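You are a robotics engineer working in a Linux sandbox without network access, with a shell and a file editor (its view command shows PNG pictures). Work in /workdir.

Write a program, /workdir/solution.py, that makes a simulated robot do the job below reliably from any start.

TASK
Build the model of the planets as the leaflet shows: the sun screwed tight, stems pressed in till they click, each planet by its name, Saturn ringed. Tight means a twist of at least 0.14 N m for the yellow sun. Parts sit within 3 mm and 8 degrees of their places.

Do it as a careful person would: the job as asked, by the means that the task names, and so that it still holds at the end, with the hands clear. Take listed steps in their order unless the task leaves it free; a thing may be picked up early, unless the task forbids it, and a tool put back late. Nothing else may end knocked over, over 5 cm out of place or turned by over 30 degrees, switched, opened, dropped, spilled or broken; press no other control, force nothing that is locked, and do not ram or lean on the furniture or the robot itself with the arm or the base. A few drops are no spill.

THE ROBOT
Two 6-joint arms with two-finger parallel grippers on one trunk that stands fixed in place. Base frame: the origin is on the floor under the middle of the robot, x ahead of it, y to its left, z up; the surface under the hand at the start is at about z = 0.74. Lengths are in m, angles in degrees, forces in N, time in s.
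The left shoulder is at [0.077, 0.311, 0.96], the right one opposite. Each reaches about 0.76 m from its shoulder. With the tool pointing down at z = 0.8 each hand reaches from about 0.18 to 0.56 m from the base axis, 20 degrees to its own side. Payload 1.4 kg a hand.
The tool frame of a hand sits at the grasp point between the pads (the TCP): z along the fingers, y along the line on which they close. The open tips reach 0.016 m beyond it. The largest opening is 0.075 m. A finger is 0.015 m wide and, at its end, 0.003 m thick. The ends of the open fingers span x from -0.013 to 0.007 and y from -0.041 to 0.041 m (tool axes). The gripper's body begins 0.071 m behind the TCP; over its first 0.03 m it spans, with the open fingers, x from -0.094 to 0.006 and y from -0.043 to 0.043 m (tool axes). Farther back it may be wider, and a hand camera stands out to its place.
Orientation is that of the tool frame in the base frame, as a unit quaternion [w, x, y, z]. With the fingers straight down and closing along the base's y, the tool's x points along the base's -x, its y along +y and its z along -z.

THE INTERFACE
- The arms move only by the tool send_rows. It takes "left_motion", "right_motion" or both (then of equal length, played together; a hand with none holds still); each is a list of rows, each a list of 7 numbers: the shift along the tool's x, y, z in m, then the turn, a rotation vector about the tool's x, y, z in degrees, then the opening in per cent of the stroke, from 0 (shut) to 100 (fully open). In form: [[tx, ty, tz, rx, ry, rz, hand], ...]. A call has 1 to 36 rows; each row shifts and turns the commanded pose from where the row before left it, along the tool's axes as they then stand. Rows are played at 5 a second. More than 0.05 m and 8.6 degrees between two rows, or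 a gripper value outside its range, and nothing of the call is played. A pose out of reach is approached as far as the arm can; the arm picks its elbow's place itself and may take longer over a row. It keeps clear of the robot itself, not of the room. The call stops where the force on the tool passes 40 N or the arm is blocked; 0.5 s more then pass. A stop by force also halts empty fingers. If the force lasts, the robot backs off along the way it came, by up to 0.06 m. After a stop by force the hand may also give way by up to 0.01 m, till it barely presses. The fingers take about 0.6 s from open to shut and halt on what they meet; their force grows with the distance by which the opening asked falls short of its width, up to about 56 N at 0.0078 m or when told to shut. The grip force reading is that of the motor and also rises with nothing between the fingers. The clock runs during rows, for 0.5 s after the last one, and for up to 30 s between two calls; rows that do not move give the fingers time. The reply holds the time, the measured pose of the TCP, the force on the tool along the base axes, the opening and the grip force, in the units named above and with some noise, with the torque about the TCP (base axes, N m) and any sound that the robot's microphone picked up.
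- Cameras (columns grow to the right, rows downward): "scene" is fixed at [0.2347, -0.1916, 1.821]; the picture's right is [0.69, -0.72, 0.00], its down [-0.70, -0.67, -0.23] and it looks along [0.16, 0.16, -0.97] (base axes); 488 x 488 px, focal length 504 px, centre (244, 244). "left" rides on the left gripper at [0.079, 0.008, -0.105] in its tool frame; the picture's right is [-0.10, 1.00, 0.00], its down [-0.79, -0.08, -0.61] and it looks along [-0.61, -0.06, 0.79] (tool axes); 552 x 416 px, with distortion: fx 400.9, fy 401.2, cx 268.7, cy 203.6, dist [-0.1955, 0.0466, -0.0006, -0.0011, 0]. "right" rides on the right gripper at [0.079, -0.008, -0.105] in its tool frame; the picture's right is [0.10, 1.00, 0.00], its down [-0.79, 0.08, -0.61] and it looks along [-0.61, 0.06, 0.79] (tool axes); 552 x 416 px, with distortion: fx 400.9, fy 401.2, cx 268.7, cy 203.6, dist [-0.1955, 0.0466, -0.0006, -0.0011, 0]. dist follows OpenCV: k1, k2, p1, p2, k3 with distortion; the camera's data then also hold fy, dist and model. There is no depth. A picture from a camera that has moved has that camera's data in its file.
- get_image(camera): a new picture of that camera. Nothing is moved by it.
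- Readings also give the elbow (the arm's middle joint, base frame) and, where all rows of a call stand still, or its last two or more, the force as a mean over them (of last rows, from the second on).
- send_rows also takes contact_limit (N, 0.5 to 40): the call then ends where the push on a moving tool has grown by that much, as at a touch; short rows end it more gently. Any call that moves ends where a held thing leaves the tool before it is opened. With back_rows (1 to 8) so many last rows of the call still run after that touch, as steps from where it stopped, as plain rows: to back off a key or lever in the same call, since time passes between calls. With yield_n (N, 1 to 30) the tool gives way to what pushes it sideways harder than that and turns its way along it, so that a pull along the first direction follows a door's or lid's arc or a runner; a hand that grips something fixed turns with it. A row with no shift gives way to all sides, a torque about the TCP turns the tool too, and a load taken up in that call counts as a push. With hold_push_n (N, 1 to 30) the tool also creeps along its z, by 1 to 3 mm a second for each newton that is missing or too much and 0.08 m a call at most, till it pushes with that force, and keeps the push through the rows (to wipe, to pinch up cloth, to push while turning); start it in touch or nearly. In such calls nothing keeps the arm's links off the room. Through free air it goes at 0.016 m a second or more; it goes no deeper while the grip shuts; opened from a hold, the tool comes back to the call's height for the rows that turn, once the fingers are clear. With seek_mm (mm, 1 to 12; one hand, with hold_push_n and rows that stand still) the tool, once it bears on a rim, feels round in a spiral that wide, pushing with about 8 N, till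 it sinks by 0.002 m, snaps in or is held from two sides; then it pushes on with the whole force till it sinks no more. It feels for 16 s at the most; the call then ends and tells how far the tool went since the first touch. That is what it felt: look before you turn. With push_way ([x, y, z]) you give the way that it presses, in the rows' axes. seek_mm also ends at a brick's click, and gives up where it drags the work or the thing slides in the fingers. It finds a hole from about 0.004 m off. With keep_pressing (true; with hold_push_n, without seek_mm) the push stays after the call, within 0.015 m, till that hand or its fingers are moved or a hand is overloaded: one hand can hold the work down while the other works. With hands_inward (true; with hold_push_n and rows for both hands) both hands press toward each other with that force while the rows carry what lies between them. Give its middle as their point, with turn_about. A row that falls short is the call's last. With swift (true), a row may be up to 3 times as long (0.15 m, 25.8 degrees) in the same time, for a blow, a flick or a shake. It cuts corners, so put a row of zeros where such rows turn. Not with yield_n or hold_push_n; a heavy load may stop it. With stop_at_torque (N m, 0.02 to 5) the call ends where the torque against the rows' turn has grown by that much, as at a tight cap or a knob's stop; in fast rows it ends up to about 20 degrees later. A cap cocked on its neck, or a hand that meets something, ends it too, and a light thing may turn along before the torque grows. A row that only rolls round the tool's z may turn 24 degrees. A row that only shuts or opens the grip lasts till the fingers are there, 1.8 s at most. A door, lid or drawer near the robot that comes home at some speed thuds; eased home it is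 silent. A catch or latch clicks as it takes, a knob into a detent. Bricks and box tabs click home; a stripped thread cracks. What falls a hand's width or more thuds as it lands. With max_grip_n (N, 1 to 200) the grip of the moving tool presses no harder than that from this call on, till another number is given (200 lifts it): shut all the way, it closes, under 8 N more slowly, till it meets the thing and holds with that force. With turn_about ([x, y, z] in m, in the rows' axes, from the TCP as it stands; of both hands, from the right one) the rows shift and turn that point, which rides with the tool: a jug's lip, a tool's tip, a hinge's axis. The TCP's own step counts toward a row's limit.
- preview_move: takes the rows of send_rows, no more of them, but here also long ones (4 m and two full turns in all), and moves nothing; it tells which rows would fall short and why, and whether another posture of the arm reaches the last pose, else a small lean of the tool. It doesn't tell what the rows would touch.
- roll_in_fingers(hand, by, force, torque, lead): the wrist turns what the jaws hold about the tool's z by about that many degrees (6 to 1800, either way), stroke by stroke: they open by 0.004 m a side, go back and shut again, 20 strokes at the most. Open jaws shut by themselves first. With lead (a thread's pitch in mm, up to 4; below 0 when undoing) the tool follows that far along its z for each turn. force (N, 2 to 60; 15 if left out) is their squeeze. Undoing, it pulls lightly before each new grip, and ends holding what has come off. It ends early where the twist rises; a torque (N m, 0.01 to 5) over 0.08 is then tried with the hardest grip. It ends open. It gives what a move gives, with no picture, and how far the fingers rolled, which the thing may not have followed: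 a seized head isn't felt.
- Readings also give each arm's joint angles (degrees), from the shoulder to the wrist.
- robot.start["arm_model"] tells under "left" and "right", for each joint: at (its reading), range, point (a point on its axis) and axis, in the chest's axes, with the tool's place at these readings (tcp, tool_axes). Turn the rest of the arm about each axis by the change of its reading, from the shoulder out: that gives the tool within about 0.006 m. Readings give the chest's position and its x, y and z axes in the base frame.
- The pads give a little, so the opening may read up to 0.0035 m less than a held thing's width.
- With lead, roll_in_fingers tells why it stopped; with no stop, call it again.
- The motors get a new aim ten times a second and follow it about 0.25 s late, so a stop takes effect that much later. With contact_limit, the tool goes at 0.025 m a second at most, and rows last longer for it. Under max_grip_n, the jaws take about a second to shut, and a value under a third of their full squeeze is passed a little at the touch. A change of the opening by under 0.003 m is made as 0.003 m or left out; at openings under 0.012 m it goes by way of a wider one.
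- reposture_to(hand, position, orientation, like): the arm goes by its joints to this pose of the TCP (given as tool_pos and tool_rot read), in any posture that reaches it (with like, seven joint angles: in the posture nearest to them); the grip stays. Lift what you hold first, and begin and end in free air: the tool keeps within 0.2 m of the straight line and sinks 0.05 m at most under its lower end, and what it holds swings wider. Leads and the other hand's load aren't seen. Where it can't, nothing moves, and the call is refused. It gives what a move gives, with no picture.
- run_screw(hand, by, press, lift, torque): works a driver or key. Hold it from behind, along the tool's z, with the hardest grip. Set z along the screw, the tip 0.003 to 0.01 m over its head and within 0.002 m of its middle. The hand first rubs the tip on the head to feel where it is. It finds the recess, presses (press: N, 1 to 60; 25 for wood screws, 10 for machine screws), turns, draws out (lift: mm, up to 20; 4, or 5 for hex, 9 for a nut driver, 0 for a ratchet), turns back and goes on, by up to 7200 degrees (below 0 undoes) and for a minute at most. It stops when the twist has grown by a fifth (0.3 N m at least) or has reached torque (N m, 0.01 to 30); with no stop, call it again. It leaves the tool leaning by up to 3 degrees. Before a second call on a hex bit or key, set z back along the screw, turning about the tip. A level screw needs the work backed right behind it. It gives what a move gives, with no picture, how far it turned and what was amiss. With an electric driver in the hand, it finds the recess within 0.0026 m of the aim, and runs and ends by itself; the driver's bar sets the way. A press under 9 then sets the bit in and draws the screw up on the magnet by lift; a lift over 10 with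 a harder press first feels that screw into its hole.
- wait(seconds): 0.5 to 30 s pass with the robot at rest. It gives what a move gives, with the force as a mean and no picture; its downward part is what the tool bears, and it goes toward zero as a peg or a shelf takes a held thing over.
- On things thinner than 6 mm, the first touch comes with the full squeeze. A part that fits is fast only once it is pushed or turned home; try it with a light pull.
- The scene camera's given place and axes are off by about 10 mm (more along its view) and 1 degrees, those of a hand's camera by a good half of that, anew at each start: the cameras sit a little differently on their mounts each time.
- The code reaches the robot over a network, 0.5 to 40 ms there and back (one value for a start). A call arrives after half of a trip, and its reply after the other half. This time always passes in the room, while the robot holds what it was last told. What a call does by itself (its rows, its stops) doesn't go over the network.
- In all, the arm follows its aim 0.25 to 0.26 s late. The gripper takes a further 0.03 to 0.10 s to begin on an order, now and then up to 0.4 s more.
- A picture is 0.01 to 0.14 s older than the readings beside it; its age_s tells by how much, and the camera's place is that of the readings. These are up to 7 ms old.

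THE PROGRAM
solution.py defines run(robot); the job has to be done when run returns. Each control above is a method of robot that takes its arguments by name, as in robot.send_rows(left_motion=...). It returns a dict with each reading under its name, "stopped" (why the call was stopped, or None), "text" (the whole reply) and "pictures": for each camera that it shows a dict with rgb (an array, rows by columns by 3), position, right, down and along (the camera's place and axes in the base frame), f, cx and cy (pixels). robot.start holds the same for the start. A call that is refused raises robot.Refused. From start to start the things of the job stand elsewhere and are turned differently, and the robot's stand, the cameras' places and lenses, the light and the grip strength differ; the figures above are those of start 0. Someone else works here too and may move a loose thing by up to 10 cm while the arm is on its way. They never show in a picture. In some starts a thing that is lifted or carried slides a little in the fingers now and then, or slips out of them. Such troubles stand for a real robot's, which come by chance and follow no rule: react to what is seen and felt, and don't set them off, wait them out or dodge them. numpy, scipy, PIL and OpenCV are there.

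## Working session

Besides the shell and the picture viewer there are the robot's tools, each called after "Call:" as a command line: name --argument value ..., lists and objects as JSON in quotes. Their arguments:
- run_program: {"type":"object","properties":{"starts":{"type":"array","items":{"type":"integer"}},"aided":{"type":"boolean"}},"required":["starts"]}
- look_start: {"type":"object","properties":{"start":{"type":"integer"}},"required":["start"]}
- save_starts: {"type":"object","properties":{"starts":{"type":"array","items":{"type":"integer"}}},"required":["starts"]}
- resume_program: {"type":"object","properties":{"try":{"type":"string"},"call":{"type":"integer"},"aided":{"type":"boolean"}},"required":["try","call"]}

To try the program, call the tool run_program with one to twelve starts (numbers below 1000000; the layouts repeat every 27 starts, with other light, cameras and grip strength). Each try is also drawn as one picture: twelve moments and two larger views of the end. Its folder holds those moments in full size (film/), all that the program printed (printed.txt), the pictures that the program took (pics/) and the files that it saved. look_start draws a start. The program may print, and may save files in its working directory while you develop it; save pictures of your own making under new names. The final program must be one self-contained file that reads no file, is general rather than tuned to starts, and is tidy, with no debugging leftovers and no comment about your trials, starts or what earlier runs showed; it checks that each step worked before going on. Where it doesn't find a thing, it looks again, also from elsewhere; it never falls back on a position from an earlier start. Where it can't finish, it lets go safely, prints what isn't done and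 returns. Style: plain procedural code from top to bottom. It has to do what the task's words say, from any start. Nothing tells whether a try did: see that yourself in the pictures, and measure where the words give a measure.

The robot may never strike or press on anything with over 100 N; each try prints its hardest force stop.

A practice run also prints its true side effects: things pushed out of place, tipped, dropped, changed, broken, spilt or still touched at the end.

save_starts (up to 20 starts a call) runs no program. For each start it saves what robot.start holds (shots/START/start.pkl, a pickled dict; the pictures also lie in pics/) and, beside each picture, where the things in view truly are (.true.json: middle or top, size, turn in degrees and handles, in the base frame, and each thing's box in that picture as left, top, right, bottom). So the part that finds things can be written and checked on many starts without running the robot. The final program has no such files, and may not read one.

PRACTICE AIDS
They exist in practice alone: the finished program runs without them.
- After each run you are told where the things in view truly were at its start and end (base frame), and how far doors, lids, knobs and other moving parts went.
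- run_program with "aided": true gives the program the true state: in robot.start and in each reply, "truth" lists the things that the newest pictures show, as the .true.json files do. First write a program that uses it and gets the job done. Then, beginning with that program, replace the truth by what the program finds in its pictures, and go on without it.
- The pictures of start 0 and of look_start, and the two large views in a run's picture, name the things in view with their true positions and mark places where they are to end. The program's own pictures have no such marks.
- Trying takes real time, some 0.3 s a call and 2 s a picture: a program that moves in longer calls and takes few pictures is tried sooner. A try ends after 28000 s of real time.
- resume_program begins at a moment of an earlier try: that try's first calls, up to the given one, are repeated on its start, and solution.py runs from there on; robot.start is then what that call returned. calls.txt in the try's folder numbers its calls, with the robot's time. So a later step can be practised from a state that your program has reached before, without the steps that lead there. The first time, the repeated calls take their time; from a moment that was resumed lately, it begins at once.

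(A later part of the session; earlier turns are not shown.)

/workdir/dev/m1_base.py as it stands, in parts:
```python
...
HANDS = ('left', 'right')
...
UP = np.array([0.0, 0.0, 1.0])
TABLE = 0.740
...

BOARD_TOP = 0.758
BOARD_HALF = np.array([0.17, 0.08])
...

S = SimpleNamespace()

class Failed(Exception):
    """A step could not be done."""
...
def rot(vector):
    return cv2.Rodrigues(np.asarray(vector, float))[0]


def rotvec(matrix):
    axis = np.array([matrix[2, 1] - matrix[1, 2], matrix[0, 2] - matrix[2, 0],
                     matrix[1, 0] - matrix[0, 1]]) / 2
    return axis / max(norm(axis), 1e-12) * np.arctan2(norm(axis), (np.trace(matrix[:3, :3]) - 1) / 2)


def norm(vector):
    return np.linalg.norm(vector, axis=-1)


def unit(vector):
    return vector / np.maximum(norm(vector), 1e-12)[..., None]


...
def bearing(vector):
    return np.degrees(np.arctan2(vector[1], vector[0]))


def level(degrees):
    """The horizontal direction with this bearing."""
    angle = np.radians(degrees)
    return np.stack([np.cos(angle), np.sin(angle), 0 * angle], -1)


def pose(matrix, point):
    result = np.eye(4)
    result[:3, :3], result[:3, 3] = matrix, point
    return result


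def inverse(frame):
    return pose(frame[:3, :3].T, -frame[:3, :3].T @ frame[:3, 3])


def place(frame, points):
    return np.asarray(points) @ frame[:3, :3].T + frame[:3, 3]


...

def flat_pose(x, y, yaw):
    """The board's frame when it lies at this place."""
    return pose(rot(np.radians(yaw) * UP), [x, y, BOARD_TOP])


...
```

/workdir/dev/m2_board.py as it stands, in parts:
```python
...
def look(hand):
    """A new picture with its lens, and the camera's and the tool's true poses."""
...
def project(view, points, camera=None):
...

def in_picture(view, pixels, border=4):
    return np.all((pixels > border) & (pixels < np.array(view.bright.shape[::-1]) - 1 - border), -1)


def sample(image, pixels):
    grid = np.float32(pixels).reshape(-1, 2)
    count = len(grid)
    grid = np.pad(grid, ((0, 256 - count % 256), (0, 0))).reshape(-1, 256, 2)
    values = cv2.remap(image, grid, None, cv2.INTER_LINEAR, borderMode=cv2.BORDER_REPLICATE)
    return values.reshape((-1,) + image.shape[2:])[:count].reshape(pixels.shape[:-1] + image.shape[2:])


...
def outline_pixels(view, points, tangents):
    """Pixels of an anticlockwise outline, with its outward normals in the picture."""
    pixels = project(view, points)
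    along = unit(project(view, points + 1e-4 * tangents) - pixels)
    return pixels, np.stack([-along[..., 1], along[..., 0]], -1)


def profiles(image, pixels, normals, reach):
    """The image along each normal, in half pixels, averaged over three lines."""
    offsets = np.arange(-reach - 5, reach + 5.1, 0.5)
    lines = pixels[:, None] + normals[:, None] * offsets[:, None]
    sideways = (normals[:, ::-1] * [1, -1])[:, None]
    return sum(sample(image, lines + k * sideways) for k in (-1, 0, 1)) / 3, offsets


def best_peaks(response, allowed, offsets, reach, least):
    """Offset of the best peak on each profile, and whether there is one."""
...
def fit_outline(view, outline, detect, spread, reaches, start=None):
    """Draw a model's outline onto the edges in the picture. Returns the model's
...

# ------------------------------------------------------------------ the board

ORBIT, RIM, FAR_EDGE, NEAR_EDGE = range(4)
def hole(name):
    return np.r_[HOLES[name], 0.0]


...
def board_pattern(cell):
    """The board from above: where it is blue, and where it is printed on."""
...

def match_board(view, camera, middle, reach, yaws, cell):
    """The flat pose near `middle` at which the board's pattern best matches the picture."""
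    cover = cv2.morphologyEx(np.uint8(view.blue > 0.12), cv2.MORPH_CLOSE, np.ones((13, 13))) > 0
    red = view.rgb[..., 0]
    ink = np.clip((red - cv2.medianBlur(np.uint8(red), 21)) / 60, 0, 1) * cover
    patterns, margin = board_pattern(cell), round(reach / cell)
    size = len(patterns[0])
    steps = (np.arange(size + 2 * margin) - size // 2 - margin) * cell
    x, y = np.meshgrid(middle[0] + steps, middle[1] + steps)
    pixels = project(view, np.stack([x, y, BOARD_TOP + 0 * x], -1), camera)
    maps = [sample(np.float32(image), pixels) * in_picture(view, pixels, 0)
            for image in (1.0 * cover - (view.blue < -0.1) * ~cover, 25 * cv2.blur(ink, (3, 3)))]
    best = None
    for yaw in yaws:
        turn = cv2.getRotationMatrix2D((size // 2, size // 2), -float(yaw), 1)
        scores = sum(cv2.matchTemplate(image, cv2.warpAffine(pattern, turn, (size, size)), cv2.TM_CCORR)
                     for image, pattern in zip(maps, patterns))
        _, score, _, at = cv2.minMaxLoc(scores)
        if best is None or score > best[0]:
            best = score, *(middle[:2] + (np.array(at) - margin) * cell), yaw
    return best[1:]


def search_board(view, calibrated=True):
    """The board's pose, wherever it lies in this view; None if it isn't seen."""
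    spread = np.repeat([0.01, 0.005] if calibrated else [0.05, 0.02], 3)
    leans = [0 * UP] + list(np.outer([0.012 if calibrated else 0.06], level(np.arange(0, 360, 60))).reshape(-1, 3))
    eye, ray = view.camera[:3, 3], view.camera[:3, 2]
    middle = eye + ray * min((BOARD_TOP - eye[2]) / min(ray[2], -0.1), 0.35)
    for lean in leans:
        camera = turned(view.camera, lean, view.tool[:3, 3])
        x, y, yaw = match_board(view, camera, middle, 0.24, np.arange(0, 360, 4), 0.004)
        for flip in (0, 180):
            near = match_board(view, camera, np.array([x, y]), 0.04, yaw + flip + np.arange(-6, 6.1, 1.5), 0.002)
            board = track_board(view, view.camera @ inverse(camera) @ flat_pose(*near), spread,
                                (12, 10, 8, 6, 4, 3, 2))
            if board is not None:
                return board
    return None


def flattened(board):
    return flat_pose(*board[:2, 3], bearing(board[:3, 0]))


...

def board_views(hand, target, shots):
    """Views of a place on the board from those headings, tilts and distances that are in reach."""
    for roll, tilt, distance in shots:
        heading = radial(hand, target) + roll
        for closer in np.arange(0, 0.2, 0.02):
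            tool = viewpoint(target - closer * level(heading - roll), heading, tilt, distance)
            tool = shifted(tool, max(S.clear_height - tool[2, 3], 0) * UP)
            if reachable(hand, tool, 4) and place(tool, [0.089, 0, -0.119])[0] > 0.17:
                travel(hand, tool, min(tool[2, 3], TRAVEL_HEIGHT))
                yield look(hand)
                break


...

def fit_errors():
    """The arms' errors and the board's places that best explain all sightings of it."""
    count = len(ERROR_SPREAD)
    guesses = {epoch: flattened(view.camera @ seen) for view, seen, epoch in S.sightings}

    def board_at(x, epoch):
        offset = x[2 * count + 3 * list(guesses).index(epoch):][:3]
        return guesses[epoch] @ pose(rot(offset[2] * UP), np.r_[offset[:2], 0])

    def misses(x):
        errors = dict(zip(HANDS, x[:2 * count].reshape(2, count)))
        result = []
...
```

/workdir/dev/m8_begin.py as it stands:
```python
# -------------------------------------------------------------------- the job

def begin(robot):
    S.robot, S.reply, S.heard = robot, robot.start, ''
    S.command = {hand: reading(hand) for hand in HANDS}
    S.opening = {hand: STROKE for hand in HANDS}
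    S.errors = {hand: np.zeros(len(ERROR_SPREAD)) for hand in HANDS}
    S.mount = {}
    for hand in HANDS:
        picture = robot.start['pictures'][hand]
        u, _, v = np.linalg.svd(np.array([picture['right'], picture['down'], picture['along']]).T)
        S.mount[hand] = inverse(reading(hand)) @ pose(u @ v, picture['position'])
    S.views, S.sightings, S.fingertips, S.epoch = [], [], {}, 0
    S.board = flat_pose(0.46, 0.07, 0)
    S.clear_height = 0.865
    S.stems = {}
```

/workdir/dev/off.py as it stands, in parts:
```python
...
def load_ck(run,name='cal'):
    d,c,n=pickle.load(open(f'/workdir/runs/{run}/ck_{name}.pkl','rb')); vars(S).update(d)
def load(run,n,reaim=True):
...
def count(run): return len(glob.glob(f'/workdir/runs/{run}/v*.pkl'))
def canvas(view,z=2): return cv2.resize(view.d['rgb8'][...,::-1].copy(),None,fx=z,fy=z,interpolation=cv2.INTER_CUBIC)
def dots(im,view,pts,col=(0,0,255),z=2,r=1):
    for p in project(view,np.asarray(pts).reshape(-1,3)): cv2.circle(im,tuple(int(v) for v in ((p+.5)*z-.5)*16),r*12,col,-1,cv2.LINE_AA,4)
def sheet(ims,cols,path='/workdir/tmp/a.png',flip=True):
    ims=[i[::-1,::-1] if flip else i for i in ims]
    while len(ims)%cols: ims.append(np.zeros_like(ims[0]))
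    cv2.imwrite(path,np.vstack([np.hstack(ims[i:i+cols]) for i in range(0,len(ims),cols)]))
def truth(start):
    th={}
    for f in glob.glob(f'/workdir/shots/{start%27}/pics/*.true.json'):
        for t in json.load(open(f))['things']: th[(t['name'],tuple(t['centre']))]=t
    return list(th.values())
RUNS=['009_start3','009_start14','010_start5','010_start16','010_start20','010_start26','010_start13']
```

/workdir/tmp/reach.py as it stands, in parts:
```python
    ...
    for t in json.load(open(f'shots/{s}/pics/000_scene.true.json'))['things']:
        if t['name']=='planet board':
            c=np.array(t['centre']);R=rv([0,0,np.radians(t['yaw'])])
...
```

View /workdir/tmp/a.png

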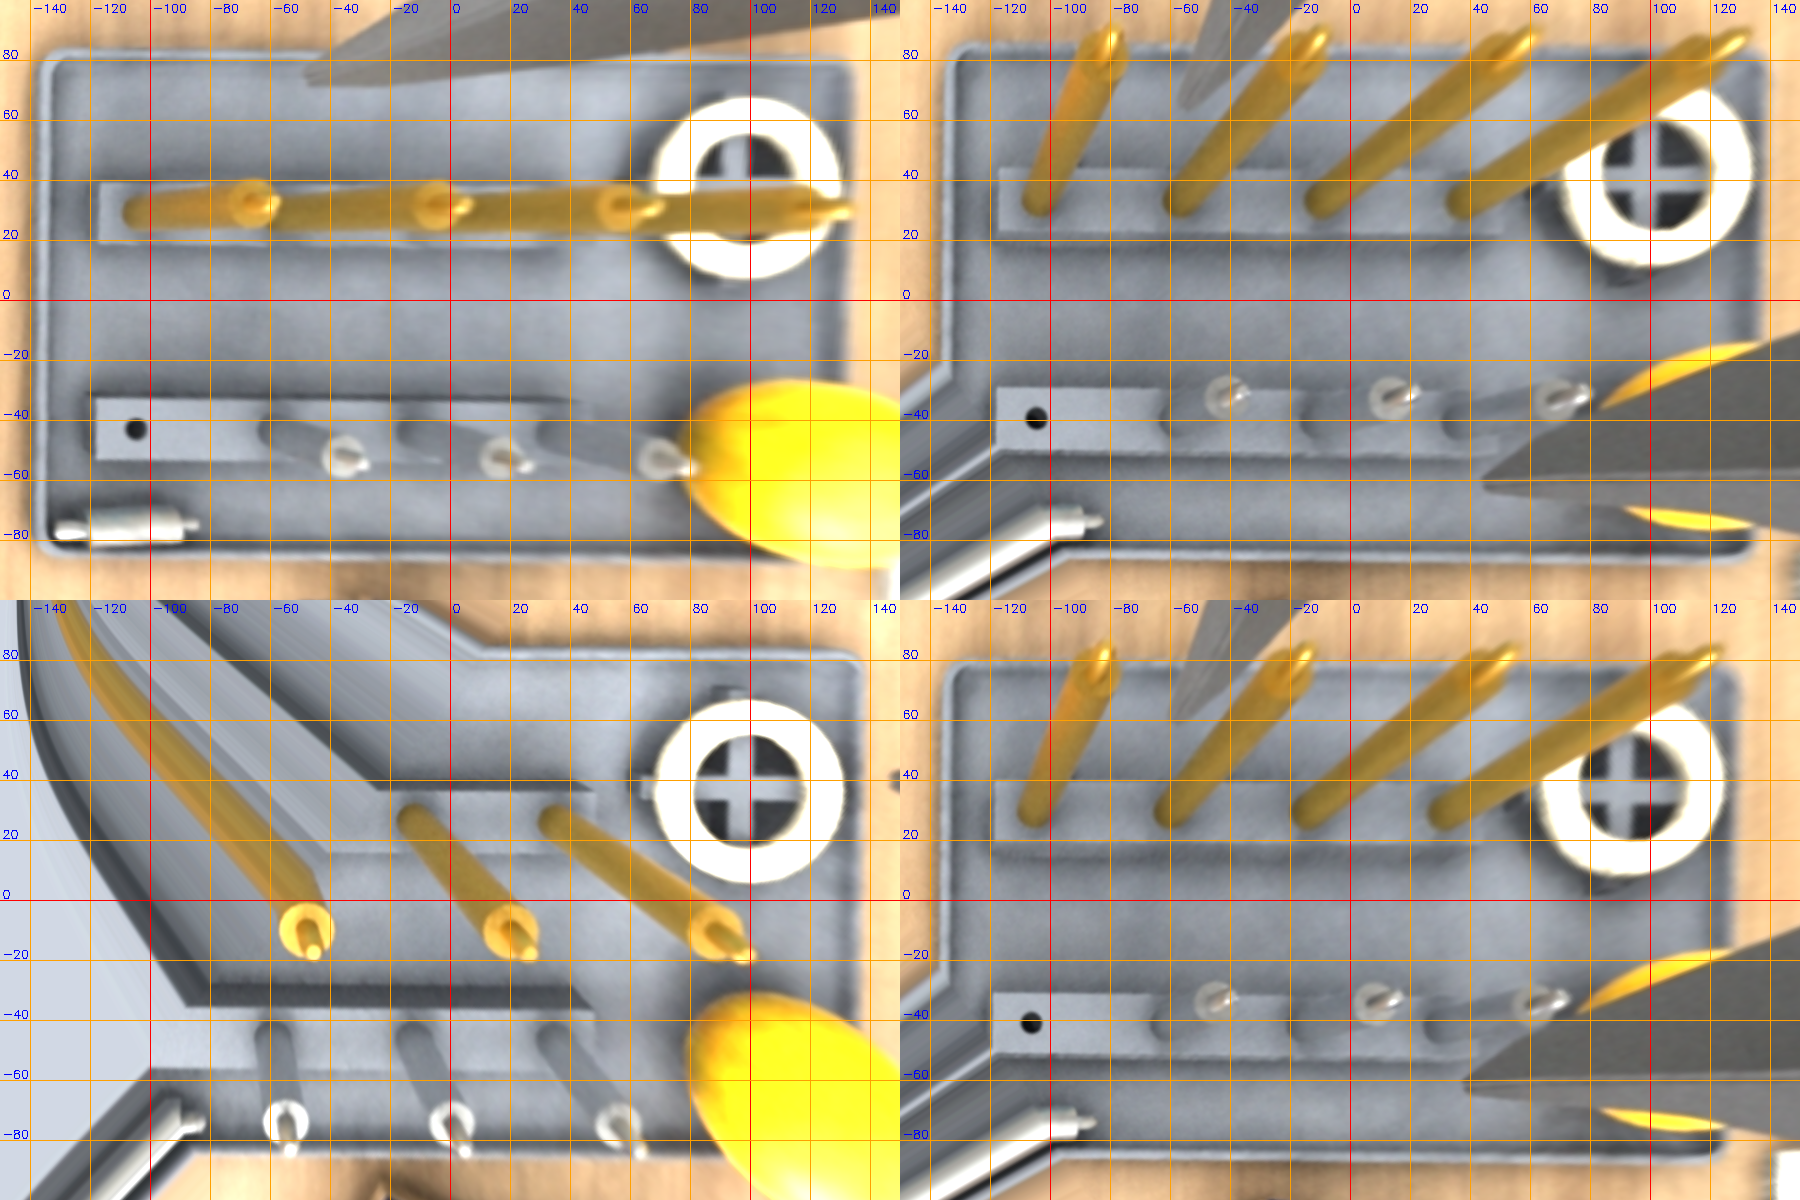

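```bash
cd /workdir/dev; python3 - <<'EOF'
s=open('m1_base.py').read()
a=s.index('BOARD_TOP = 0.758'); b=s.index('S = SimpleNamespace()')
s=s[:a]+'''BOARD_TOP = 0.762
BOARD_HALF = np.array([0.17, 0.08])
POST = np.array([-0.132, 0.0, 0.0])
HOLES = {
    'Mercury': (-0.078, -0.040), 'Venus': (-0.055, 0.045),
    'Earth': (-0.026, -0.040), 'Mars': (0.0, 0.045),
    'Jupiter': (0.040, -0.040), 'Saturn': (0.070, 0.045),
    'Uranus': (0.115, -0.040), 'Neptune': (0.142, 0.045),
}
HOLE_RIM = 0.00575
ROWS = {'long': ('Venus', 'Mars', 'Saturn', 'Neptune'), 'short': ('Mercury', 'Earth', 'Jupiter', 'Uranus')}
STEM_BODY = {'long': 0.060, 'short': 0.030}

# Radius, depth of the flat bottom under the middle, and tint of each ball. A tint is
# log(red / green) and log(blue / green), less those of the table, and their tolerances.
BALLS = {
    'sun': (0.027, 0.025, (0.0, -1.1, 0.25, 0.7)),
    'Mercury': (0.0095, 0.0075, (-0.17, 0.23, 0.11, 0.11)),
    'Venus': (0.0125, 0.0105, (-0.15, 0.05, 0.12, 0.15)),
    'Earth': (0.013, 0.011, (-0.85, 0.2, 0.5, 0.8)),
    'Mars': (0.0105, 0.0085, (0.7, -0.02, 0.35, 0.25)),
    'Jupiter': (0.022, 0.021, (0.18, -0.25, 0.2, 0.2)),
    'Saturn': (0.018, 0.017, (-0.03, -0.17, 0.11, 0.14)),
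    'Uranus': (0.0155, 0.0145, (-0.9, 0.22, 0.45, 0.15)),
    'Neptune': (0.015, 0.014, (0.13, 1.07, 0.25, 0.45)),
}
TINTS = {'wood': (0, 0, 0.08, 0.1), 'tray': (-0.2, 0.29, 0.1, 0.13), 'ring': (-0.14, 0.1, 0.12, 0.16),
         'long': (0.03, -0.43, 0.18, 0.3), 'short': (-0.16, 0.22, 0.12, 0.16)}

# The tray of the stems, in its own frame.
TRAY_FLOOR, TRAY_RIM, RACK_TOP = 0.745, 0.751, 0.757
TRAY_HALF = np.array([0.135, 0.085])
RACKS = {'long': 0.03, 'short': -0.04}
RACK_HOLES = (-0.105, -0.06, -0.015, 0.03)
RING_SEAT, SUN_SEAT = np.array([0.092, 0.04]), np.array([0.095, -0.047])

'''+s[b:]
s=s.replace('''def flat_pose(x, y, yaw):
    """The board's frame when it lies at this place."""
    return pose(rot(np.radians(yaw) * UP), [x, y, BOARD_TOP])
''','''def flat_pose(x, y, yaw, height=BOARD_TOP):
    """The frame of something that lies flat at this place."""
    return pose(rot(np.radians(yaw) * UP), [x, y, height])


def axis_pose(point, axis):
    """A frame at `point` with its z along `axis`."""
    normal = np.cross(UP, axis)
    return pose(rot(unit(normal + [1e-12, 0, 0]) * np.arctan2(norm(normal), axis[2])), point)


def lean_of(frame):
    return np.degrees(np.arccos(np.clip(frame[2, 2], -1, 1)))
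''')
open('m1_base.py','w').write(s)

s=open('m2_board.py').read()
a=s.index('def match_board('); b=s.index('def search_board(')
s=s[:a]+'''def match_board(view, camera, middle, reach, yaws, cell):
    """The flat pose near `middle` at which the board's pattern best matches the picture."""
    cover = cv2.morphologyEx(np.uint8(view.blue > 0.12), cv2.MORPH_CLOSE, np.ones((13, 13))) > 0
    red = view.rgb[..., 0]
    ink = np.clip((red - cv2.medianBlur(np.uint8(red), 21)) / 60, 0, 1) * cover
    images = 1.0 * cover - (view.blue < -0.1) * ~cover, 25 * cv2.blur(ink, (3, 3))
    return match_patterns(view, camera, images, board_pattern(cell), np.r_[middle[:2], BOARD_TOP],
                          reach, yaws, cell)[1:]


'''+s[b:]
s=s.replace('''# ------------------------------------------------------------------ the board
''','''def match_patterns(view, camera, images, patterns, middle, reach, yaws, cell):
    """Score, place and yaw of the best match of these flat patterns within `reach` of `middle`."""
    size, margin = len(patterns[0]), round(reach / cell)
    steps = (np.arange(size + 2 * margin) - size // 2 - margin) * cell
    x, y = np.meshgrid(steps, steps)
    pixels = project(view, middle + np.stack([x, y, 0 * x], -1), camera)
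    maps = [sample(np.float32(image), pixels) * in_picture(view, pixels, 0) for image in images]
    matches = []
    for yaw in yaws:
        turn = cv2.getRotationMatrix2D((size // 2, size // 2), -float(yaw), 1)
        scores = sum(cv2.matchTemplate(image, cv2.warpAffine(pattern, turn, (size, size)), cv2.TM_CCORR)
                     for image, pattern in zip(maps, patterns))
        _, score, _, at = cv2.minMaxLoc(scores)
        matches.append((score, *(middle[:2] + (np.array(at) - margin) * cell), yaw))
    return max(matches)


# ------------------------------------------------------------------ the board
''')
s=s.replace('''def in_picture(''','''def rays_of(view, pixels):
    """The directions in which these pixels look."""
    flat = cv2.undistortPoints(((pixels - view.centre) / view.focal)[:, None], np.eye(3), view.dist)[:, 0]
    return np.c_[flat, np.ones(len(flat))] @ view.camera[:3, :3].T


def raw_tints(view):
    return np.log((view.rgb[..., ::2] + 10) / (view.rgb[..., 1:2] + 10))


def tinted(view, tint):
    """Where the picture has this tint."""
    return norm((cv2.blur(raw_tints(view), (3, 3)) - S.cast[view.hand] - tint[:2]) / tint[2:]) < 1


def learn_cast(hand, views):
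    """The table's tint in this hand's camera: the commonest of the warm ones."""
    tints = np.vstack([raw_tints(view)[::4, ::4].reshape(-1, 2) for view in views])
    cast = np.median(tints[tints[:, 0] - tints[:, 1] > 0.2], 0)
    S.cast[hand] = np.median(tints[norm(tints - cast) < 0.1], 0)


def in_picture(''')
open('m2_board.py','w').write(s)
EOF
cat > m3_parts.py <<'EOF'
# ------------------------------------------------------------------- the hand

def loft(levels, spacing):
    """Points on a solid with these rectangular sections (z, x from, x to, y from, y to)."""
    levels, points = np.array(levels), []
    for z in np.arange(levels[0, 0], levels[-1, 0] - 1e-6, -spacing):
        x0, x1, y0, y1 = [np.interp(-z, -levels[:, 0], column) for column in levels.T[1:]]
        x, y = np.meshgrid(np.linspace(x0, x1, 2 + int((x1 - x0) / spacing)),
                           np.linspace(y0, y1, 2 + int((y1 - y0) / spacing)))
        skin = (x == x0) | (x == x1) | (y == y0) | (y == y1) | (z == levels[0, 0])
        points.append(np.c_[x[skin], y[skin], np.full(skin.sum(), z)])
    return np.vstack(points)


FINGER = loft([(0.016, -0.010, 0.005, 0, 0.003), (0.0, -0.027, 0.006, 0, 0.007),
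               (-0.06, -0.094, 0.006, 0, 0.027), (-0.072, -0.094, 0.006, 0, 0.03)], 0.004)
BODY = loft([(-0.064, -0.094, 0.006, -0.06, 0.06), (-0.101, -0.094, 0.006, -0.06, 0.06),
             (-0.19, -0.08, 0.0, -0.035, 0.035)], 0.008)
CAMERA = loft([(-0.099, 0.081, 0.097, -0.03, 0.03), (-0.109, 0.069, 0.107, -0.03, 0.03),
               (-0.129, 0.0, 0.107, -0.03, 0.03), (-0.139, 0.0, 0.097, -0.03, 0.03)], 0.005)


def fingers(gap):
    return [(FINGER + [0, gap / 2, 0]) * [1, side, 1] for side in (-1, 1)]


def unhidden(view, depth=1.0, others=()):
    """Where in the picture neither the hand nor these parts hide what lies this far from the camera."""
    mask = np.ones(view.bright.shape, np.uint8)
    solids = [place(view.tool, solid) for solid in fingers(view.gap) + [BODY[BODY[:, 2] > -0.102]]]
    for points in solids + [place(part.frame, part.shape.skin) for part in others]:
        local = place(inverse(view.camera), points)
        near = (local[:, 2] > 0.01) & (norm(local) < depth) & (norm(local[:, :2]) < 1.4 * local[:, 2])
        if near.any():
            hull = cv2.convexHull(np.int32(project(view, points[near]).round()))
            cv2.fillConvexPoly(mask, hull, 0)
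            cv2.polylines(mask, [hull], True, 0, 7)
    return mask


# ------------------------------------------------------------------ the parts

def inside(shape, points):
    radius, z = norm(points[..., :2]), points[..., 2]
    result = (norm(points) < shape.ball) & (z > shape.bottom)
    for low, high, outer in shape.tubes:
        result |= (z > low) & (z < high) & (radius < outer) & (radius >= shape.bore)
    return result


def shape_of(tubes=(), ball=0.0, bottom=None, bore=0.0):
    """A body of revolution: tubes (z from, z to, radius), and a ball with a flat bottom."""
    shape = SimpleNamespace(
        ball=ball, tubes=tubes, bore=bore,
        bottom=min(tube[0] for tube in tubes) if bottom is None else bottom,
        top=max([ball] + [tube[1] for tube in tubes]),
        radius=max([ball] + [tube[2] for tube in tubes]))
    rings = [(ball * np.cos(angle), max(ball * np.sin(angle), shape.bottom))
             for angle in np.arange(-1.5, 1.58, 0.002 / ball)] if ball else []
    for low, high, outer in tubes:
        rings += [(outer, z) for z in np.arange(low, high, 0.002)]
        rings += [(radius, high) for radius in np.arange(outer, bore, -0.002)]
    shape.skin = np.vstack([radius * level(np.linspace(0, 360, 4 + int(abs(radius) * 3200))) + z * UP
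                            for radius, z in rings])
    return shape


def stem_shape(body):
    return shape_of([(-0.010, 0, 0.003), (0, body, 0.006), (body, body + 0.008, 0.0025)])


SHAPES = {name: shape_of([(-0.002, 0, 0.021)] if name == 'Saturn' else [], radius, -depth)
          for name, (radius, depth, _) in BALLS.items()}
SHAPES.update({kind: stem_shape(body) for kind, body in STEM_BODY.items()})
SHAPES.update({
    'ring': shape_of([(-0.002, 0.002, 0.029)], bore=0.0185),
    'post': shape_of([(0, 0.001, 0.014), (0.006, 0.027, 0.007), (0.027, 0.039, 0.003)]),
    'hole': shape_of([(0, 0, HOLE_RIM)], bore=0.00315),
    'rack hole': shape_of([(0, 0, 0.0035)]),
})


def spread_of(turn, shift):
    """The covariance of a pose with these spreads of its turn and its shift."""
    return np.diag(np.r_[np.broadcast_to(turn, 3), np.broadcast_to(shift, 3)] ** 2)


def new_part(kind, frame, turn=0.01, shift=0.003, state='loose'):
    """A thing with its pose and the doubt about it. It is loose, racked, held or placed."""
    return SimpleNamespace(kind=kind, shape=SHAPES[kind], frame=frame, doubt=spread_of(turn, shift),
                           state=state, seen_from=None)


def tint_of(kind):
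    return BALLS[kind][2] if kind in BALLS else TINTS[kind]


def middle_of(part):
    return place(part.frame, STEM_BODY.get(part.kind, 0) / 2 * UP)


def contours(shape, eye, count):
    """Points, tangents and outward directions of a shape's contours and rims, as seen
    from each `eye` in its own frame, hidden ones included."""
    facing = np.degrees(np.arctan2(eye[..., 1], eye[..., 0]))[..., None]
    around, lines = (np.arange(count) + 0.5) * 360 / count, []
    if shape.ball:
        toward, across = unit(eye)[..., None, :], level(facing + 90)
        sine = shape.ball / norm(eye)[..., None, None]
        cos, sin = level(around)[:, :1], level(around)[:, 1:2]
        upward = np.cross(toward, across)
        outward = toward * sine + np.sqrt(1 - sine ** 2) * (across * cos + upward * sin)
        lines.append((shape.ball * outward, upward * cos - across * sin, outward))
    for low, high, outer in shape.tubes:
        angles = facing + around[::2 if outer < 0.0031 else 1]
        for z in sorted({low, high}):
            lines.append((outer * level(angles) + z * UP, level(angles + 90), level(angles)))
            if shape.bore:
                lines.append((shape.bore * level(angles) + z * UP, level(angles + 90), -level(angles)))
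        steps = np.arange(low + 0.001, high - 0.0005, 0.05 / count)[:, None]
        graze = np.degrees(np.arccos(np.minimum(outer / norm(eye[..., :2]), 1)))[..., None]
        for side in (-1, 1):
            outward = level(facing + side * graze) + 0 * steps
            lines.append((outer * outward + steps * UP, UP + 0 * outward, outward))
    return [np.concatenate(column, -2) for column in zip(*lines)]


def seen_contours(view, part):
    """Those of a part's contours that nothing hides, and their share of all that face the camera."""
    shape, eye = part.shape, place(inverse(part.frame), view.camera[:3, 3])
    points, tangents, outward = contours(shape, eye, 48 if shape.radius > 0.007 else 24)
    rays = (points + 0.0002 * outward)[:, None] + unit(eye - points)[:, None] * np.arange(0.001, 0.06, 0.001)[:, None]
    sunk = part.kind in STEM_BODY and part.state in ('racked', 'placed')
    shown = ~inside(shape, rays).any(1) & (points[:, 2] >= (0 if sunk else shape.bottom) - 1e-6)
    pixels = project(view, place(part.frame, points))
    others = [other for other in S.parts if norm(middle_of(other) - middle_of(part)) > 0.005]
    clear = in_picture(view, pixels) & (sample(unhidden(view, norm(eye) - 0.004, others), pixels) > 0)
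    return [line[shown & clear] for line in (points, tangents, outward)], clear[shown].mean()


def fit_part(view, part, reaches):
    """The part as this view shows it, with the share of its contours that is in sight
    and the share of those that lie on edges."""
    (points, tangents, outward), in_sight = seen_contours(view, part)
    fit = SimpleNamespace(**dict(vars(part), in_sight=in_sight, quality=0.0))
    if len(points) < 12:
        return fit
    root = np.linalg.cholesky(part.doubt + 1e-12 * np.eye(6))

    def moved(x):
        change = root @ x[:6]
        return pose(rot(change[:3]) @ part.frame[:3, :3], part.frame[:3, 3] + change[3:])

    def outline(x):
        frame = moved(x)
        return place(frame, points + 0.0002 * x[6] * outward), tangents @ frame[:3, :3].T

    def detect(x, pixels, normals, reach):
        colours, offsets = profiles(view.root, pixels, normals, reach)
        step = norm(ndimage.gaussian_filter1d(colours, 1.6, axis=1, order=1))
        return best_peaks(step, True, offsets, reach, 0.06)

    x, covariance, agrees = fit_outline(view, outline, detect, np.ones(7), reaches)
    fit.frame, fit.doubt, fit.quality = moved(x), root @ covariance[:6, :6] @ root.T, agrees.mean()
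    return fit


def tint_share(view, part):
    """How much of the part's side that faces the camera has its tint."""
    eye = place(inverse(part.frame), view.camera[:3, 3])
    skin = part.shape.skin[part.shape.skin[:, 2] >= min(part.shape.ball and -1, 0)]
    if part.kind == 'ring':
        skin = 0.024 * level(np.arange(0, 360, 10)) + 0.002 * UP
    else:
        skin = skin[unit(skin * [1, 1, part.shape.ball > 0]) @ unit(eye * [1, 1, part.shape.ball > 0]) > 0.6]
    pixels = project(view, place(part.frame, skin))
    clear = in_picture(view, pixels) & (sample(unhidden(view, norm(eye) - 0.004), pixels) > 0)
    return sample(np.float32(tinted(view, tint_of(part.kind))), pixels[clear]).mean() if clear.any() else 0.0


def track(view, part):
    """Bring a part's pose up to date from this view; False if the view doesn't show it there."""
    guess = SimpleNamespace(**vars(part))
    if part.seen_from is not None and part.state != 'held':
        way = inverse(part.seen_from) @ view.camera
        drift = 0.0001 + 0.008 * norm(way[:3, 3]) + 0.002 * norm(rotvec(way))
        guess.doubt = part.doubt + spread_of(2 * drift, drift)
    pixels = np.sqrt(np.trace(guess.doubt[3:, 3:]) / 3) * view.focal[0] / norm(part.frame[:3, 3] - view.camera[:3, 3])
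    fits = [fit_part(view, guess, [reach for reach in (24, 16, 11, 7, 5) if reach < widest] + [4, 3, 2])
            for widest in (2 * pixels, 4 * pixels + 6)]
    fit = max(fits, key=lambda fit: fit.quality)
    fit = max(fit, fit_part(view, SimpleNamespace(**dict(vars(guess), frame=fit.frame)), (3, 2)),
              key=lambda fit: fit.quality)
    part.quality, part.in_sight = fit.quality, fit.in_sight
    if fit.quality < (0.6 if part.kind in BALLS and part.kind != 'Saturn' else 0.5) or fit.in_sight < 0.25:
        return False
    if part.kind in BALLS or part.kind in TINTS:
        if tint_share(view, fit) < 0.4:
            return False
    part.frame, part.doubt, part.seen_from = fit.frame, fit.doubt, view.camera
    return True


def edge_scores(view, shape, middles, axes):
    """For a shape at each of these places, how well its contours follow edges in the picture."""
    smooth = cv2.GaussianBlur(view.root, (0, 0), 1.0)
    across, down = cv2.Sobel(smooth, -1, 1, 0) / 8, cv2.Sobel(smooth, -1, 0, 1) / 8
    tensor = cv2.GaussianBlur(np.dstack([(across * across).sum(2), (across * down).sum(2),
                                         (down * down).sum(2)]), (0, 0), 1.5)
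    tensor *= unhidden(view)[..., None]
    points, tangents, _ = contours(shape, (view.camera[:3, 3] - middles) @ axes, 20 if shape.radius > 0.007 else 8)
    pixels, normals = outline_pixels(view, middles[:, None] + points @ axes.T, tangents @ axes.T)
    xx, xy, yy = np.moveaxis(sample(tensor, pixels), -1, 0)
    crossing = xx * normals[..., 0] ** 2 + 2 * xy * normals[..., 0] * normals[..., 1] + yy * normals[..., 1] ** 2
    return ((2 * crossing - xx - yy) / (xx + yy + 0.01) * in_picture(view, pixels)).mean(1)


def spot(view, kind):
    """A loose part of this kind that the view shows and that isn't one of the known parts, or None."""
    shape, eye, lying = SHAPES[kind], view.camera[:3, 3], kind in STEM_BODY
    free = unhidden(view, 1.0, S.parts)
    likely = cv2.blur(np.float32(tinted(view, tint_of(kind))), (7, 7)) > 0.5
    if kind == 'ring':
        likely = cv2.dilate(np.uint8(likely), np.ones((91, 91))) > 0
    if lying:
        likely &= cv2.morphologyEx(view.root[..., 1], cv2.MORPH_GRADIENT, np.ones((13, 13))) > 1.2
    pixels = 3.0 * np.argwhere((likely & (free > 0))[::3, ::3])[:, ::-1]
    if not len(pixels):
        return None
    rays, rest = rays_of(view, pixels), shape.radius if lying else -shape.bottom
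    floor = np.full(len(rays), TRAY_FLOOR)
    for _ in range(2):
        middles = eye + rays * ((floor + rest - eye[2]) / np.minimum(rays[:, 2], -0.05))[:, None]
        floor = floor_at(middles)
    middles = middles[(middles[:, 0] > 0.15) & (middles[:, 0] < 0.7) & (norm(middles - eye) < 0.42)]
    guesses = []
    for axis in level(np.arange(0, 180, 12)) if lying else [UP]:
        if len(middles):
            axes = axis_pose(0 * UP, axis)[:3, :3]
            scores = edge_scores(view, shape, middles - STEM_BODY.get(kind, 0) / 2 * axis, axes)
            guesses += [(scores[index], middles[index], axis) for index in np.argsort(-scores)[:60]]
    fits, tried = [], []
    for score, middle, axis in sorted(guesses, key=lambda guess: -guess[0]):
        if score > 0.15 and len(tried) < 4 and all(norm(middle - other) > 0.008 for other in tried):
            tried.append(middle)
            for way in (axis, -axis) if lying else (axis,):
                part = new_part(kind, axis_pose(middle - STEM_BODY.get(kind, 0) / 2 * way, way),
                                0.1 if lying else 0.01, (0.004, 0.004, 0.003))
                if track(view, part) and part.in_sight > 0.7 and part.quality > (0.55 if lying or shape.tubes else 0.75):
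                    fits.append(part)
    return max(fits, key=lambda part: part.quality, default=None)


EOF
cat > m4_table.py <<'EOF'
# ------------------------------------------------------------------ the table

CELL = 0.002
GRID = np.stack(np.meshgrid(np.arange(0.1, 0.8, CELL), np.arange(-0.66, 0.7, CELL), 0, indexing='ij'), -1)[:, :, 0]
SLAB_FRONT, SLAB_TOP, CLUTTER_TOP = 0.17, 0.855, 0.79


def cells_of(points):
    index = np.round((points[..., :2] - GRID[0, 0, :2]) / CELL).astype(int)
    return tuple(np.moveaxis(np.clip(index, 0, np.array(GRID.shape[:2]) - 1), -1, 0))


def disc(radius):
    size = 2 * round(radius / CELL) + 1
    return cv2.getStructuringElement(cv2.MORPH_ELLIPSE, (size, size))


def beyond(frame, half, points=GRID):
    """How far these points lie outside a flat rectangle."""
    return (np.abs(place(inverse(frame), points)[..., :2]) - half).max(-1)


def chart(view):
    """Enter in the table's map where this view shows bare wood, and where a tray or the board."""
    wood = tinted(view, TINTS['wood'])
    flat = wood | tinted(view, TINTS['tray']) | (view.blue > 0.2) & (view.rgb[..., 1] < 0.75 * view.rgb[..., 2])
    for known, image, height in ((S.bare, wood, TABLE), (S.low, flat, TRAY_RIM)):
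        points = GRID + height * UP
        near = norm(points - view.camera[:3, 3]) < 0.5
        pixels = project(view, points[near])
        known[near] |= in_picture(view, pixels) & (sample(np.uint8(image) * unhidden(view), pixels) > 0)


def floor_at(points):
    """The height on which a part would rest at these places."""
    height = np.where(cv2.dilate(np.uint8(S.bare), disc(0.012))[cells_of(points)], TABLE, TRAY_FLOOR)
    if S.tray is not None:
        height = np.where(beyond(S.tray, TRAY_HALF, points) < 0, TRAY_FLOOR, height)
    return np.where(beyond(S.board, BOARD_HALF, points) < 0, BOARD_TOP, height)


def ground():
    """The heights of the table and of what stands on it, but for the board and the parts."""
    S.bare |= beyond(flattened(S.board), BOARD_HALF) < 0.006
    for part in S.parts:
        if part.state == 'loose' and part.frame[2, 3] < TABLE + part.shape.radius + 0.005:
            spots = np.zeros(S.bare.shape, np.uint8)
            spots[cells_of(place(part.frame, part.shape.skin))] = 1
            S.bare |= (cv2.dilate(spots, disc(0.008)) > 0) & (floor_at(GRID) == TABLE)
    covered = cv2.morphologyEx(np.uint8(~S.bare), cv2.MORPH_OPEN, disc(0.004))
    heights = np.float32(np.where(covered, TRAY_RIM, TABLE))
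    heights[cv2.erode(covered, disc(0.01)) > 0] = TRAY_FLOOR
    heights[cv2.morphologyEx(np.uint8(~S.low & ~S.bare), cv2.MORPH_OPEN, disc(0.03)) > 0] = CLUTTER_TOP
    if S.tray is not None:
        out, (x, y, _) = beyond(S.tray, TRAY_HALF), np.moveaxis(place(inverse(S.tray), GRID), -1, 0)
        heights[out < 0.008] = TABLE
        heights[out < 0] = TRAY_RIM
        heights[out < -0.005] = TRAY_FLOOR
        for row in RACKS.values():
            heights[(np.abs(y - row) < 0.01) & (x > RACK_HOLES[0] - 0.014) & (x < RACK_HOLES[-1] + 0.014)] = RACK_TOP
        cross = np.sort(np.abs([x - RING_SEAT[0], y - RING_SEAT[1]]), 0)
        heights[(cross[0] < 0.004) & (cross[1] < 0.035)] = 0.753
    heights[GRID[..., 0] < SLAB_FRONT] = SLAB_TOP
    return heights


def relief(without=()):
    """The heights of everything that stands on the table, but for these parts."""
    heights = ground()
    heights[beyond(flattened(S.board), BOARD_HALF) < 0] = BOARD_TOP
    for part in S.parts:
        if part.state != 'held' and not any(part is other for other in without):
            points = place(part.frame, part.shape.skin)
            np.maximum.at(heights, cells_of(points), points[:, 2])
    return heights


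def rack_hole(kind, index):
    return axis_pose(place(S.tray, [RACK_HOLES[index], RACKS[kind], 0]), UP)


def tray_pattern(cell):
    """The tray of the stems from above: grey, but for the ring and the sun, with wood round it."""
    steps = np.arange(-round(0.18 / cell), round(0.18 / cell) + 1) * cell
    points = np.stack(np.meshgrid(steps, steps), -1)
    out = (np.abs(points) - TRAY_HALF).max(-1)
    pattern = np.where(out < 0, 1, -1.0 * (out < 0.014))
    pattern[np.minimum(norm(points - RING_SEAT), norm(points - SUN_SEAT)) < 0.029] = -1
    return np.float32(pattern),


def match_tray(view, middle, reach, yaws, cell):
    image = (1.0 * tinted(view, TINTS['tray']) - tinted(view, TINTS['wood'])) * unhidden(view)
    return match_patterns(view, view.camera, [image], tray_pattern(cell), np.r_[middle[:2], TRAY_FLOOR],
                          reach, yaws, cell)


def racked_stems(views, kind, turn, shift):
    """The stems of this kind that the views show in their rack, each with the number of its hole."""
    stems = []
    for index in range(len(RACK_HOLES)):
        stem = new_part(kind, rack_hole(kind, index), turn, shift, 'racked')
        stem.slot = kind, index
        empty = sum(hole_is_empty(view, new_part('rack hole', rack_hole(kind, index), 0.01, shift)) for view in views)
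        if sum(track(view, stem) for view in views) > empty:
            stems.append(stem)
            S.parts.append(stem)
    return stems


def hole_is_empty(view, hole):
    """Whether the view shows this hole of a rack as a dark spot, whose pose it then has."""
    if not track(view, hole) or hole.quality < 0.8:
        return False
    middle, around = [sample(view.bright, project(view, place(hole.frame, radius * level(np.arange(0, 360, 30)))))
                      for radius in (0.0015, 0.006)]
    return middle.mean() < 0.6 * np.median(around)


def survey_views(hand, places):
    """Views of these places on the table, as far as they are in reach."""
    for x, y, roll in places:
        target = np.array([x, y, TRAY_FLOOR])
        for view in views_of(hand, target, [(roll, 0 if x < 0.55 else 10, 0.29)]):
            chart(view)
            yield view


def find_tray(views):
    """Find the tray of the stems in these views, then look at it closely for the stems in its racks."""
    matches = [match_tray(view, np.array([0.5, 0.3]), 0.24, np.arange(0, 360, 6), 0.006) for view in views]
    for _, x, y, yaw in sorted(matches, reverse=True)[:3]:
        close = list(survey_views('left', [(x, y, roll) for roll in (-35, 0, 35)]))
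        _, x, y, yaw = max(match_tray(view, np.array([x, y]), 0.04, yaw + np.arange(-8, 8.1), 0.002)
                           for view in close)
        S.tray = flat_pose(x, y, yaw, RACK_TOP)
        stems = racked_stems(close, 'long', 0.01, 0.004)
        if len(stems) > 1:
            found = np.array([stem.frame[:3, 3] for stem in stems])
            yaw = bearing(found[-1] - found[0])
            seats = np.array([[RACK_HOLES[stem.slot[1]], RACKS['long'], 0] for stem in stems])
            S.tray = flat_pose(*(found - seats @ rot(np.radians(yaw) * UP).T).mean(0)[:2], yaw, RACK_TOP)
            racked_stems(close, 'short', 0.01, 0.002)
            return close
        S.parts = [part for part in S.parts if part.state != 'racked']
    raise Failed('the tray of the stems was not found')


EOF
python3 - <<'EOF'
s=open('/workdir/dev/m2_board.py').read()
s=s.replace('board_views','views_of').replace('"""Views of a place on the board from','"""Views of a place from')
s=s.replace('''            fit_errors()
            return
    raise Failed(f'the {hand} hand could''','''            fit_errors()
            learn_cast(hand, [view for view in S.views if view.hand == hand])
            return
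    raise Failed(f'the {hand} hand could''')
open('/workdir/dev/m2_board.py','w').write(s)
s=open('/workdir/dev/m8_begin.py').read()
s=s.replace("    S.stems = {}\n","    S.stems, S.cast, S.parts, S.tray = {}, {}, [], None\n    S.bare, S.low = np.zeros(GRID.shape[:2], bool), np.zeros(GRID.shape[:2], bool)\n")
open('/workdir/dev/m8_begin.py','w').write(s)
s=open('/workdir/dev/off.py').read()
s+='''
def load_old(run):
    "checkpoints made with the older gauge: lift by 4 mm; returns all views"
    load_ck(run)
    for h in HANDS: S.errors[h][8]+=0.004
    S.board=flattened(S.board); S.cast={}; S.parts=[]; S.tray=None
    S.bare,S.low=np.zeros(GRID.shape[:2],bool),np.zeros(GRID.shape[:2],bool)
    vs=[load(run,n) for n in range(1,count(run)+1)]
    for h in HANDS: learn_cast(h,[v for v in vs if v.hand==h][1:9])
    return vs
def showmap(H):
    im=cv2.applyColorMap(np.uint8(np.clip((H-0.738)/0.06,0,1)**.6*255),cv2.COLORMAP_TURBO); return im[::-1,::-1].copy()
'''
open('/workdir/dev/off.py','w').write(s)
EOF
cat > /tmp/t5.py <<'EOF'
exec(open('/workdir/dev/off.py').read())
maps=[]
for run in RUNS:
    t0=time.time(); vs=load_old(run); L=vs[9:15]; R=vs[-6:]
    for v in vs[1:]: chart(v)
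    t1=time.time()
    survey_views=lambda hand,places: [L[2],L[4],L[5]]
    find_tray(L); t2=time.time()
    print(run,{h:S.cast[h].round(2) for h in HANDS},S.tray[:2,3].round(3),round(bearing(S.tray[:3,0]),1),[(p.slot[0][0],p.slot[1],round(p.quality,2)) for p in S.parts],round(t1-t0,1),round(t2-t1,1))
    for kind in ['sun','ring','short','long']+list(BALLS)[1:]:
        t0=time.time(); f=[spot(v,kind) for v in L+R]
        print('  ',kind,round(time.time()-t0,1),' '.join(f"{i}:{(middle_of(p)*1e3).round().astype(int)}{p.quality:.2f}".replace('  ',' ')+(f"/{bearing(p.frame[:3,2]):.0f}/{lean_of(p.frame):.0f}" if kind in STEM_BODY else '') for i,p in enumerate(f) if p))
        f=[p for p in f if p]
        if f: S.parts.append(max(f,key=lambda p:p.quality))
    maps.append(showmap(relief()))
    if run==RUNS[int(sys.argv[1])]: break
sheet(maps,2,flip=False)
EOF
python3 /tmp/t5.py 1
```

```text
009_start3 {'left': array([ 0.2 , -0.27], dtype=float32), 'right': array([ 0.17, -0.27], dtype=float32)} [0.55  0.361] -1.7 [('l', 0, np.float64(1.0)), ('l', 1, np.float64(0.85)), ('l', 2, np.float64(0.89)), ('l', 3, np.float64(0.88)), ('s', 1, np.float64(0.76)), ('s', 2, np.float64(0.75)), ('s', 3, np.float64(0.95))] 2.5 2.4
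   sun 1.0 2:[643 310 770]1.00 3:[644 310 771]1.00 4:[645 310 770]0.98
   ring 5.9 4:[644 398 754]0.65
   short 13.7 0:[418 330 751]0.63/-90/91 6:[ 447 -161 745]0.64/180/94 7:[ 463 -329 743]0.58/-1/94 8:[ 570 -178 746]0.57/-76/96 9:[ 682 -248 747]0.56/95/94 10:[ 645 -330 746]0.66/-180/89
   long 4.3 
   Mercury 2.7 9:[ 510 -290 752]0.90
   Venus 1.4 7:[ 444 -207 754]0.96 8:[ 442 -206 756]1.00 11:[ 443 -206 757]1.00
   Earth 2.1 8:[ 434 -283 772]1.00 9:[ 579 -291 757]0.95 10:[ 577 -289 758]0.94 11:[ 439 -278 772]0.92
   Mars 1.1 7:[ 505 -209 754]1.00 8:[ 508 -206 752]1.00 9:[ 510 -209 753]1.00 10:[ 510 -207 753]1.00 11:[ 510 -207 753]1.00
   Jupiter 1.7 8:[ 641 -207 771]0.96 9:[ 650 -210 768]0.96 10:[ 651 -209 767]1.00
   Saturn 1.7 8:[ 635 -285 771]0.64 10:[ 651 -289 762]0.64 11:[ 643 -285 768]0.67
   Uranus 1.7 
   Neptune 1.2 8:[ 575 -206 759]1.00 9:[ 578 -210 759]1.00 10:[ 578 -208 759]1.00 11:[ 578 -207 759]1.00
009_start14 {'left': array([ 0.22, -0.28], dtype=float32), 'right': array([ 0.2 , -0.25], dtype=float32)} [0.527 0.476] 0.3 [('l', 0, np.float64(0.9)), ('l', 1, 0.0), ('l', 2, np.float64(1.0)), ('l', 3, np.float64(0.9)), ('s', 1, np.float64(0.71)), ('s', 2, np.float64(0.78)), ('s', 3, np.float64(0.82))] 2.2 2.0
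   sun 1.3 2:[622 428 770]1.00 3:[624 427 771]1.00 4:[624 429 772]1.00 5:[624 429 771]1.00
   ring 5.4 4:[620 517 755]0.60 5:[624 520 753]0.64
   short 13.3 0:[403 379 745]0.68/-4/91 4:[636 553 754]0.67/1/92 7:[ 490 -198 745]0.61/-176/103 8:[ 628 -202 746]0.65/180/92 10:[ 643 -202 741]0.61/174/92
   long 4.0 
   Mercury 2.9 8:[ 484 -158 752]0.83 9:[ 486 -160 752]0.96 11:[ 485 -158 752]0.90
   Venus 1.3 6:[419 -79 754]0.98 8:[418 -78 756]1.00
   Earth 1.9 8:[ 412 -159 774]1.00 9:[ 556 -160 755]0.94 10:[ 557 -157 754]0.98 11:[ 416 -152 775]1.00
   Mars 1.2 6:[482 -79 753]1.00 8:[482 -78 755]1.00 9:[486 -79 753]1.00 10:[487 -77 753]1.00 11:[485 -78 753]1.00
   Jupiter 1.4 8:[628 -76 762]0.98 10:[632 -73 763]0.96
   Saturn 1.6 8:[ 630 -157 756]0.71 9:[ 631 -160 758]0.70 10:[ 627 -159 763]0.71
   Uranus 1.3 
   Neptune 1.2 8:[551 -78 759]1.00 9:[555 -80 759]1.00 10:[554 -79 761]0.97 11:[553 -78 759]1.00
```

```bash
cd /workdir/dev; cat > /tmp/t6.py <<'EOF'
exec(open('/workdir/dev/off.py').read())
ims=[]
for run in RUNS[:6]:
    vs=load_old(run); L=vs[9:15]
    st=int(run.split('start')[1]); th=truth(st); b=[t for t in th if t['name']=='planet board'][0]
    T=S.board@inverse(flat_pose(*b['centre'][:2],b['yaw']))
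    s=[t for t in th if t['tilt']>0][0]; c=place(T,s['centre'])
    for v in (L[0],L[2],L[5])[:2 if run!=RUNS[3] else 3][-2:]:
        fits=[]
        for a in range(0,360,20):
          for dx in ([0,0,0],[.004,0,0],[-.004,0,0],[0,.004,0],[0,-.004,0]):
            p=new_part('short',axis_pose(c+dx-0.015*level(a),level(a)),0.12,(0.004,0.004,0.001))
            fits.append(fit_part(v,p,(7,5,4,3,2)))
        p=max(fits,key=lambda p:p.quality)
        z=6; im=canvas(v,z); (pt,tg,ow),_=seen_contours(v,p); dots(im,v,place(p.frame,pt),z=z,r=2)
        px=project(v,middle_of(p))*z
        im=cv2.getRectSubPix(im,(440,440),tuple(px)); cv2.putText(im,f'{p.quality:.2f} {lean_of(p.frame):.0f}',(5,20),0,.7,(0,0,0),2); ims.append(im)
sheet(ims,4,flip=False)
EOF
python3 /tmp/t6.py
```

```text
(no output)
```

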